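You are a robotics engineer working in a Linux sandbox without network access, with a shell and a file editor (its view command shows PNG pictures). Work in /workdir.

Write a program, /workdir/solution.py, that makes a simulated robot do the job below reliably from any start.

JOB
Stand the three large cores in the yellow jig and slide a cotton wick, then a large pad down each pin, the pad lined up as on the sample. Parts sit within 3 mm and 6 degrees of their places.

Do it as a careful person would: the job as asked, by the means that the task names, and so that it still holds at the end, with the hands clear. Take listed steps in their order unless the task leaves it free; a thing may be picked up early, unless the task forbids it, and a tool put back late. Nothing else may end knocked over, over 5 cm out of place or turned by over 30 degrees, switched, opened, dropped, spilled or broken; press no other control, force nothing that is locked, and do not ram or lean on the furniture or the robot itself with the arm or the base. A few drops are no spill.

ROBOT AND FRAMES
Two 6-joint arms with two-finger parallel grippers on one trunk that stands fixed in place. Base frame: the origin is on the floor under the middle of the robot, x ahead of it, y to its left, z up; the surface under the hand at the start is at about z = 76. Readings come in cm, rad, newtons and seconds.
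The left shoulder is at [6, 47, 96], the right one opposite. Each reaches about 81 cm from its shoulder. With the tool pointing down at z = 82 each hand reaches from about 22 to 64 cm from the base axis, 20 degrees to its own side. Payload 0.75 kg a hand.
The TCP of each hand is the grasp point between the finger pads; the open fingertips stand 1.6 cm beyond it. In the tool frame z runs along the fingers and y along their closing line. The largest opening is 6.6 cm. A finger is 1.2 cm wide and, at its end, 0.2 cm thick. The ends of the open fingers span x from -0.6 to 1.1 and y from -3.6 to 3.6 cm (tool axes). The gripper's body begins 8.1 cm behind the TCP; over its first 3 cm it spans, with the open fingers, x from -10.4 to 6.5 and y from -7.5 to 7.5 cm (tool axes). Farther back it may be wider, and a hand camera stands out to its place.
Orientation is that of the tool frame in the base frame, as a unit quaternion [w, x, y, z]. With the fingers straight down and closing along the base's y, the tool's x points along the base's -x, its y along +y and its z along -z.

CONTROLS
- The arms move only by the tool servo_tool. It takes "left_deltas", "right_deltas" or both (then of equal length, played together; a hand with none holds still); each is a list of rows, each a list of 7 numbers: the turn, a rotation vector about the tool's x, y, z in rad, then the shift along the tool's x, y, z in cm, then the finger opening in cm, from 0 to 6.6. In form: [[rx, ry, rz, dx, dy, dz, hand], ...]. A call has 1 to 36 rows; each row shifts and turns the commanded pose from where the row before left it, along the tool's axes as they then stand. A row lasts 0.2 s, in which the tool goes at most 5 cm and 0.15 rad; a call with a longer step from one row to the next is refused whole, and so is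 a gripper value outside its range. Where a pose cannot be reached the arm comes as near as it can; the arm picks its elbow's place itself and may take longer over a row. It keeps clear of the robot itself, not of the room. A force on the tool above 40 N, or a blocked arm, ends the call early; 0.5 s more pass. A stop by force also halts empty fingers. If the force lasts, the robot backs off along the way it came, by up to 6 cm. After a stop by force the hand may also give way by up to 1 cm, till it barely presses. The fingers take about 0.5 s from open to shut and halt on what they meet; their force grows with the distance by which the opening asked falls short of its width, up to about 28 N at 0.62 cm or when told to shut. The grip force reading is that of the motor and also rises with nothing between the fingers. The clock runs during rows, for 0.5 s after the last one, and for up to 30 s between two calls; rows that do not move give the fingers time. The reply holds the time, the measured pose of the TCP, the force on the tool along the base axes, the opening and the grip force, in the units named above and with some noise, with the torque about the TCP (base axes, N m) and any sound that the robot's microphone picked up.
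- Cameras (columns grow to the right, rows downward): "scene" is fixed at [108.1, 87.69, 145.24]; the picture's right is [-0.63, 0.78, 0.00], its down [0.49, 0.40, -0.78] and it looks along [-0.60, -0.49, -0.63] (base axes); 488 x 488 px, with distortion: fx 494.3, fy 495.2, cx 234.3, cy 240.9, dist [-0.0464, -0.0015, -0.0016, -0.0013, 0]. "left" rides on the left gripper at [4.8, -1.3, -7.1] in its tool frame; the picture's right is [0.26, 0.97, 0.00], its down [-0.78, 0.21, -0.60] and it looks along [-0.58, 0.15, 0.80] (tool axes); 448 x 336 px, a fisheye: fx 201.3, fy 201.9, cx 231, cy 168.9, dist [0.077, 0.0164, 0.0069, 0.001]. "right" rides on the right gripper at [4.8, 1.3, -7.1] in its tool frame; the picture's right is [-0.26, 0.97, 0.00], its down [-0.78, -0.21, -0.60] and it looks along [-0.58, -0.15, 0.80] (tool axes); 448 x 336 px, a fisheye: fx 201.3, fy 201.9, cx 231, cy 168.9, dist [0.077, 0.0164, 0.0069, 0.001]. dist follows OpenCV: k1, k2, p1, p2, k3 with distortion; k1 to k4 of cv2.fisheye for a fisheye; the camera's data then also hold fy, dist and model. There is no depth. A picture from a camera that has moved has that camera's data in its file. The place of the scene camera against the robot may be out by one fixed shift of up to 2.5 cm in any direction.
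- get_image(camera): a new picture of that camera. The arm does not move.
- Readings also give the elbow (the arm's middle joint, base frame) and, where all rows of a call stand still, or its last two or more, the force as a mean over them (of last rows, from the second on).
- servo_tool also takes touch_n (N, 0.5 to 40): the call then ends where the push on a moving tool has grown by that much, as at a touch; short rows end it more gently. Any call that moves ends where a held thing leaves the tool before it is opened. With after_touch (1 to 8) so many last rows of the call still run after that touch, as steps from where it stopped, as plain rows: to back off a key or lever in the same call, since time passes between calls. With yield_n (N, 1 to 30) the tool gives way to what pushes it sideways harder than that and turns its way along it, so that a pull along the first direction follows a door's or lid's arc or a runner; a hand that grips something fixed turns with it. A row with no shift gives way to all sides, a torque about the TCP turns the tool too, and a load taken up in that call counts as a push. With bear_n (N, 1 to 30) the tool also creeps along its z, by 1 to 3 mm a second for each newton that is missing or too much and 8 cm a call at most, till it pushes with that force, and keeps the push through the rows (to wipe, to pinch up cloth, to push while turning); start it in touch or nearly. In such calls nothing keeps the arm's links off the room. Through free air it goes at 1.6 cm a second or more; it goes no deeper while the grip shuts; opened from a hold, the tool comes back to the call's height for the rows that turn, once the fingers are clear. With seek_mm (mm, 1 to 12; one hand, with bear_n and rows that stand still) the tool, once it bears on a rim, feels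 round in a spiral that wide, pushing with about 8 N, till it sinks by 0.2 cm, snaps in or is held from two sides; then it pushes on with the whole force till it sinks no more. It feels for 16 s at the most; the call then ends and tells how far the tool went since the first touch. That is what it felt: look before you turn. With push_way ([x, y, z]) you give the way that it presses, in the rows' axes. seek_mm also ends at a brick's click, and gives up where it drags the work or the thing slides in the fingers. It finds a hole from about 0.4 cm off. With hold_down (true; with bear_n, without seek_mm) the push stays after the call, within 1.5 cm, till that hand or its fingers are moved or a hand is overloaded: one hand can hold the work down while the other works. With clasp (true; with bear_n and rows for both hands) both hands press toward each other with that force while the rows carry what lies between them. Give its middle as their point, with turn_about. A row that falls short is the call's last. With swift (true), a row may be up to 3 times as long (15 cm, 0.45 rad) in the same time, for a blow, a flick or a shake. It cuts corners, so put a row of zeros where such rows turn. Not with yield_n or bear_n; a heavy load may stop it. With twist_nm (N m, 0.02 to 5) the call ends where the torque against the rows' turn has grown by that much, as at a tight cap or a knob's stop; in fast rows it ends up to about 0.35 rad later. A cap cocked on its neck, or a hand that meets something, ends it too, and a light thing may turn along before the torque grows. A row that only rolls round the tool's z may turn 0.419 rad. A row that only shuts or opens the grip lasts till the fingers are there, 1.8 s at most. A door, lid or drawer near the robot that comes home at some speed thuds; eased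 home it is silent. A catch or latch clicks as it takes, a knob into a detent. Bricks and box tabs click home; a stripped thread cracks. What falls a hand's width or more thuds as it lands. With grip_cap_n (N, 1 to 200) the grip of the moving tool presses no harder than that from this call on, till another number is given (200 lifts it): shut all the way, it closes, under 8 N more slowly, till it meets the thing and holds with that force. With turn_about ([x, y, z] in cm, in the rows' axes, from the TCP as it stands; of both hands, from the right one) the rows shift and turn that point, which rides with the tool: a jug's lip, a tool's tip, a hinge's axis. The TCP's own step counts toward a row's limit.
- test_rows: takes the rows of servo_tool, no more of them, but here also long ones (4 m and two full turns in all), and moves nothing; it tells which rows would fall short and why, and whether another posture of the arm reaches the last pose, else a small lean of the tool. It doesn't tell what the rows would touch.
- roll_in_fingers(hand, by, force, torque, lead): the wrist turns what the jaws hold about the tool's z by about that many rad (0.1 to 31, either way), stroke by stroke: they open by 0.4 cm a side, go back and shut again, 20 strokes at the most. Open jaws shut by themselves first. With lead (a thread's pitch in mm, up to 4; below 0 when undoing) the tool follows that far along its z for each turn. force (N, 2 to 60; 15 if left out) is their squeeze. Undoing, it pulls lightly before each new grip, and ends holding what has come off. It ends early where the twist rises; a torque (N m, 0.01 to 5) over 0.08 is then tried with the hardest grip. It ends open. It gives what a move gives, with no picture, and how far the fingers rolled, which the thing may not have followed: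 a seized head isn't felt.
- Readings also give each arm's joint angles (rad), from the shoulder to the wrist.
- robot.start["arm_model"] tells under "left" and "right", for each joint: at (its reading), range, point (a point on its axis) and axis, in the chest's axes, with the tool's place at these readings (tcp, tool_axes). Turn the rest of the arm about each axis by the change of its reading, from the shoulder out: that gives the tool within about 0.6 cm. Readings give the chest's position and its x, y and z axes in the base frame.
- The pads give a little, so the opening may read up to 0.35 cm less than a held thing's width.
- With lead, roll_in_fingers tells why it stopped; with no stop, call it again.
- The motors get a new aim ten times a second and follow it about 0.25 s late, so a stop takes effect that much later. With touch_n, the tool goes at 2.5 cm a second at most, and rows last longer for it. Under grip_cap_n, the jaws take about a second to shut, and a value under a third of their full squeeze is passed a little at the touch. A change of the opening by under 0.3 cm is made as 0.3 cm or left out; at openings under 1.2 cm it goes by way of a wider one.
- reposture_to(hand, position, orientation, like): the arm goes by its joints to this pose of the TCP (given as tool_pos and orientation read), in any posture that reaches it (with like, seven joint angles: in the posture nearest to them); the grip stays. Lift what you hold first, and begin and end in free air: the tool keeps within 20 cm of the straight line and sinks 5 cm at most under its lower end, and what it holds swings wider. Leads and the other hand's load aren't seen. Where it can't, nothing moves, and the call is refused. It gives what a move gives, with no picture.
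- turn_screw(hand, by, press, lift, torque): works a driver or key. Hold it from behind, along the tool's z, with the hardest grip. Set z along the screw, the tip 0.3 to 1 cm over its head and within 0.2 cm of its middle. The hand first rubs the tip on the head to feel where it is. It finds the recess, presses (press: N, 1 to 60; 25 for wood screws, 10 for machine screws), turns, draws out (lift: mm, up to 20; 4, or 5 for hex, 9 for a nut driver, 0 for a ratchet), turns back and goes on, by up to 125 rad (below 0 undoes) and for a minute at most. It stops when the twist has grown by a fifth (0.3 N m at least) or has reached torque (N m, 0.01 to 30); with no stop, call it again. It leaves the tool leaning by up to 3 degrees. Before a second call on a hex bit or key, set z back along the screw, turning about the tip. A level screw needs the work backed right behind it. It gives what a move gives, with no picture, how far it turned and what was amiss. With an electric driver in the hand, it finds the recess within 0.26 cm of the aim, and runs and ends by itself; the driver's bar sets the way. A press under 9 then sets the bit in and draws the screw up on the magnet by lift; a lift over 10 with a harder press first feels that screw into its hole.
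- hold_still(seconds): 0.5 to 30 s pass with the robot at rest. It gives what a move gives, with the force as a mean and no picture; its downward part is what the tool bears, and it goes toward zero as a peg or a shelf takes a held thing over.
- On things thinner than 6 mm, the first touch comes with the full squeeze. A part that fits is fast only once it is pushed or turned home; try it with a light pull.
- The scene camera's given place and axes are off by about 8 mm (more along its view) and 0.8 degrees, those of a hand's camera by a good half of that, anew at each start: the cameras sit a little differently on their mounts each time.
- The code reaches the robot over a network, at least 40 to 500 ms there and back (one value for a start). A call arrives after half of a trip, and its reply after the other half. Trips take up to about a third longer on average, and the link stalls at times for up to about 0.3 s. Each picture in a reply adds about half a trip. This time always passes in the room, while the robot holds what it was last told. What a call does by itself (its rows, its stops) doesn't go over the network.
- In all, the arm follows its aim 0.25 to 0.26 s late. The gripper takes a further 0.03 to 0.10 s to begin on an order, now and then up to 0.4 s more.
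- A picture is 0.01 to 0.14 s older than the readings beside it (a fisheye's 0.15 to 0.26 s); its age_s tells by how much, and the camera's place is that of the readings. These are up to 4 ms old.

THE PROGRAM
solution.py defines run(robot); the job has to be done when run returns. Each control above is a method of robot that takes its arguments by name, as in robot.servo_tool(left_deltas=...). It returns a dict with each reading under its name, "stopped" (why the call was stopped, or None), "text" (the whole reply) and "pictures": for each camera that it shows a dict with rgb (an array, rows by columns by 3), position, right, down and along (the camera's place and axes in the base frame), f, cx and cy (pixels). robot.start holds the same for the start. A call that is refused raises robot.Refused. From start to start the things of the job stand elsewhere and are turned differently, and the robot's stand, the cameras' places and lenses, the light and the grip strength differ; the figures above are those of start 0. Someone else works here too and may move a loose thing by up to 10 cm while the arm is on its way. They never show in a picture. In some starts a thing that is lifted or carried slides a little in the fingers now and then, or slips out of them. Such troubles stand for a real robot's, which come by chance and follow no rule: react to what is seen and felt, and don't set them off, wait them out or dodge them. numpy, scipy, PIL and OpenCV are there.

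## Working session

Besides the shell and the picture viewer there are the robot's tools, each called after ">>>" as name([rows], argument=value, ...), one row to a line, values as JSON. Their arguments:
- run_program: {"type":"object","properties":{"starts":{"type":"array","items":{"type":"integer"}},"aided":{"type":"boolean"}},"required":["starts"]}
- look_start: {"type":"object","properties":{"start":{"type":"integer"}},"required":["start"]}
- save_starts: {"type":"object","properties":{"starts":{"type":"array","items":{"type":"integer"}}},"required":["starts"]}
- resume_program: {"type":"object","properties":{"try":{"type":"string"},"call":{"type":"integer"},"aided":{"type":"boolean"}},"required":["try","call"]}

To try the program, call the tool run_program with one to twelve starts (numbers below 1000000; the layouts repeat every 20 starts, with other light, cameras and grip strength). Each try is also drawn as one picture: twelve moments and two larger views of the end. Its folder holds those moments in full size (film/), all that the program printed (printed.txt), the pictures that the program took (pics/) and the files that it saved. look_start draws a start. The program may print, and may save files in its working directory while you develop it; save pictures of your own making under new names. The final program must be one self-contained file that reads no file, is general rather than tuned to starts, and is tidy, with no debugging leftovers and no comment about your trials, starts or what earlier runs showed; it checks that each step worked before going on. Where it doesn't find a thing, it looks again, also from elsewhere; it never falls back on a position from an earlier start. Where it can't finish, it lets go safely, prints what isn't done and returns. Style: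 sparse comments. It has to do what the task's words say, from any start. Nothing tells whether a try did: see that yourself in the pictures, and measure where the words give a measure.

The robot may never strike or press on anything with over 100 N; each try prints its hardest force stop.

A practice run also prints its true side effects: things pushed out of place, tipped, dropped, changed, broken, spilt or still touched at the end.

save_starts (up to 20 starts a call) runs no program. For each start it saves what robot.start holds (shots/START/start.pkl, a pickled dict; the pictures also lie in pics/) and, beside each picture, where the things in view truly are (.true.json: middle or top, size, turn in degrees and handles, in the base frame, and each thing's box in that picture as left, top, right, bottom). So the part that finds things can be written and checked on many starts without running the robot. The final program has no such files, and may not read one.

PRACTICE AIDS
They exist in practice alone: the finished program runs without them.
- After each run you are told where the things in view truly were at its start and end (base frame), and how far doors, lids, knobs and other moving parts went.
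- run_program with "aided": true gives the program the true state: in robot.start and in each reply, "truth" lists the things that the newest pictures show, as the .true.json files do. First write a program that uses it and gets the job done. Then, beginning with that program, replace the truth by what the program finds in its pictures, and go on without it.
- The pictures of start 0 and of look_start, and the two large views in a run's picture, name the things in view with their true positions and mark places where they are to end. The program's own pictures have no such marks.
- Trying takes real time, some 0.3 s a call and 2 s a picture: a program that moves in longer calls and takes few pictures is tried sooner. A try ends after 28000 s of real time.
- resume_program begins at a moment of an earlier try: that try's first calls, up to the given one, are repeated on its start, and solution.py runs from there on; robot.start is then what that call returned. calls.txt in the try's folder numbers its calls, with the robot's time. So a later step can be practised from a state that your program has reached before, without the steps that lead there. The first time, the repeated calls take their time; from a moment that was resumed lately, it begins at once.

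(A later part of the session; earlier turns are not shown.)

View /workdir/o.png

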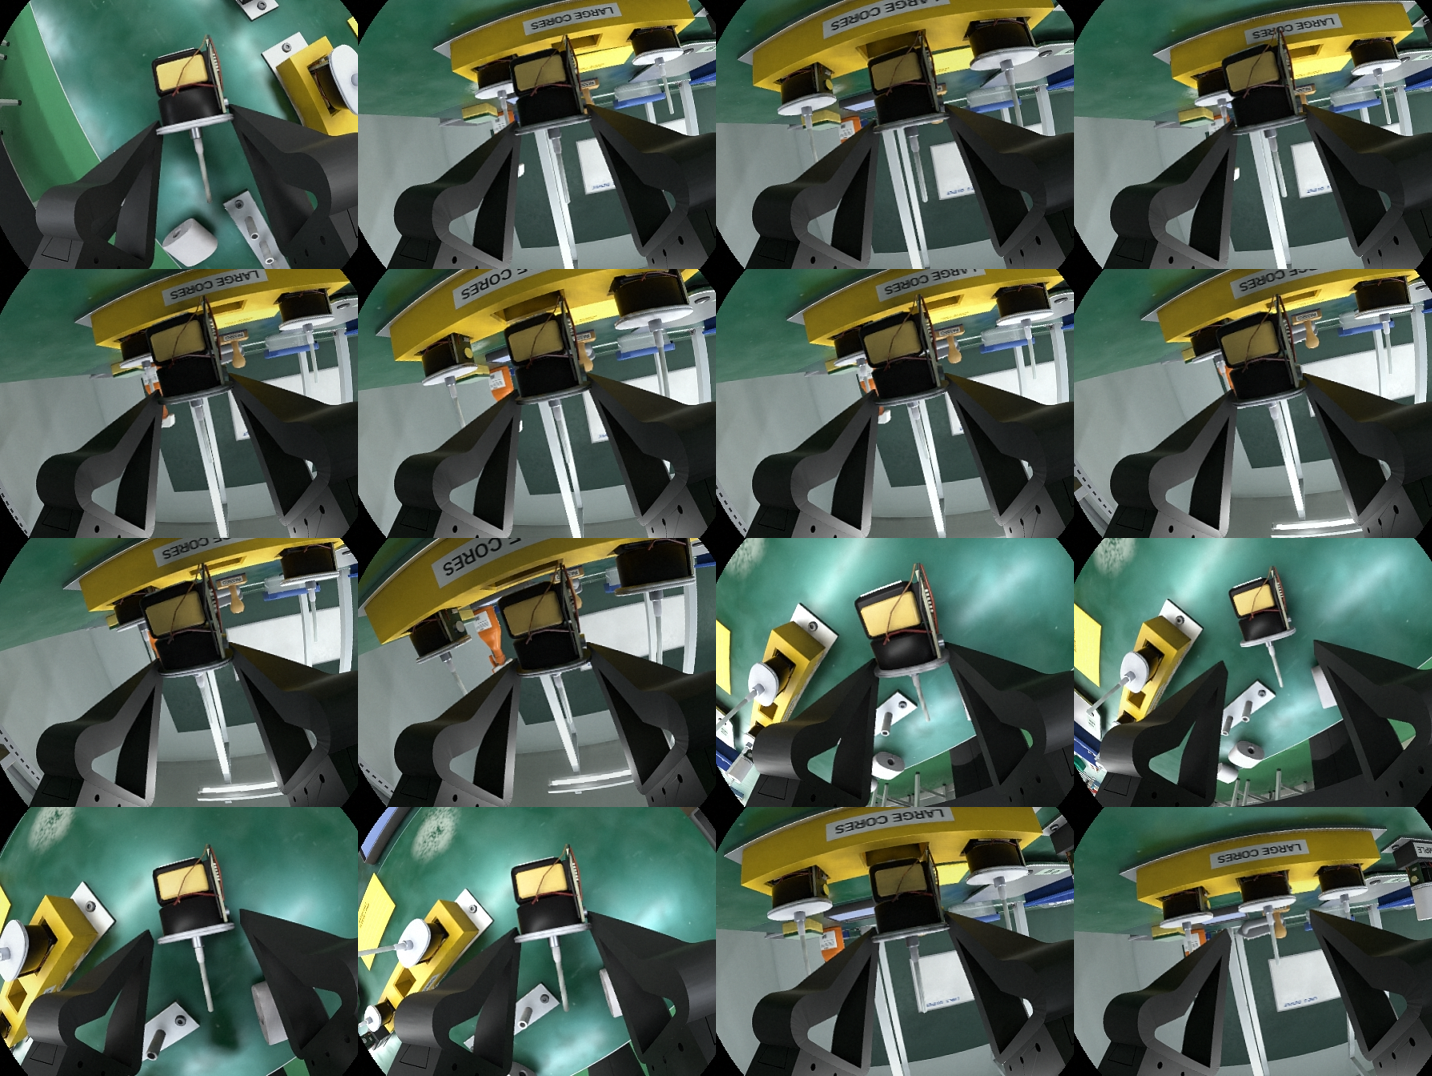

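View /workdir/o53.png

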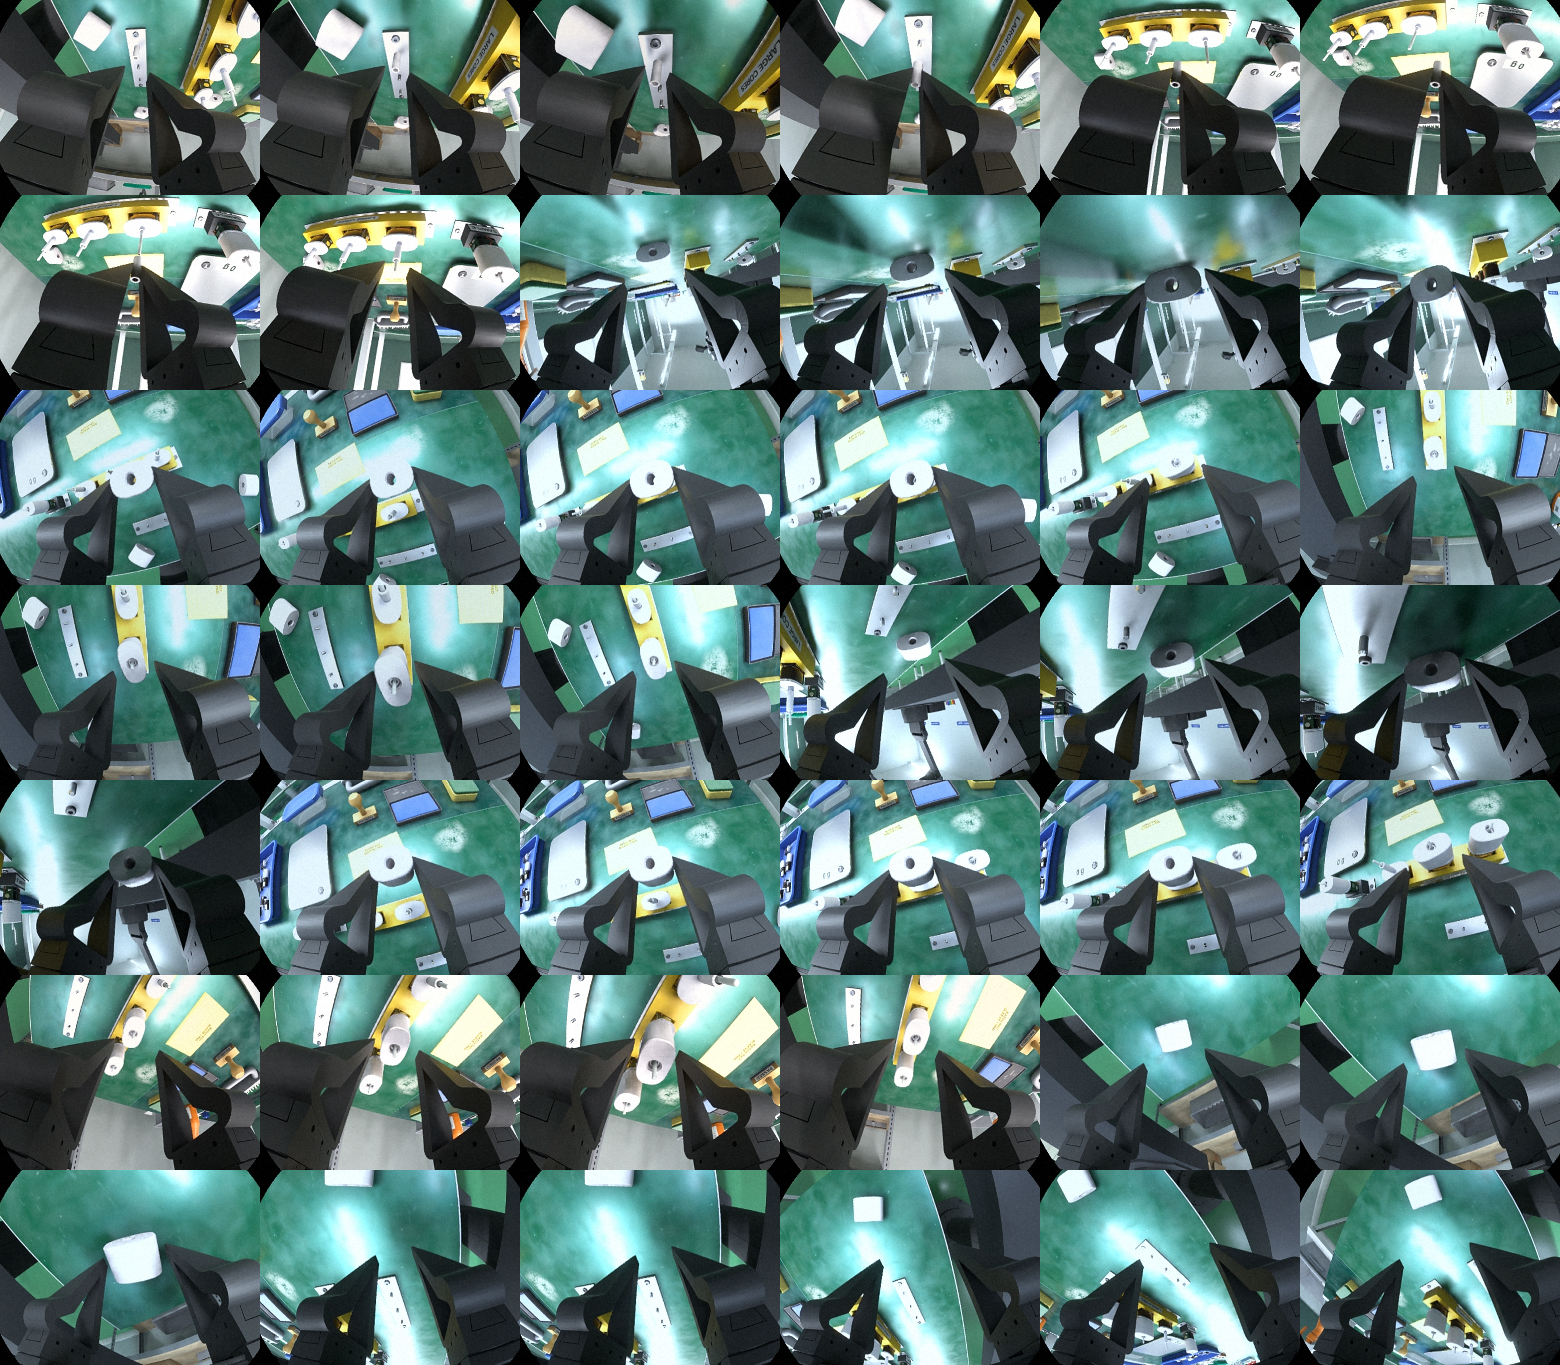

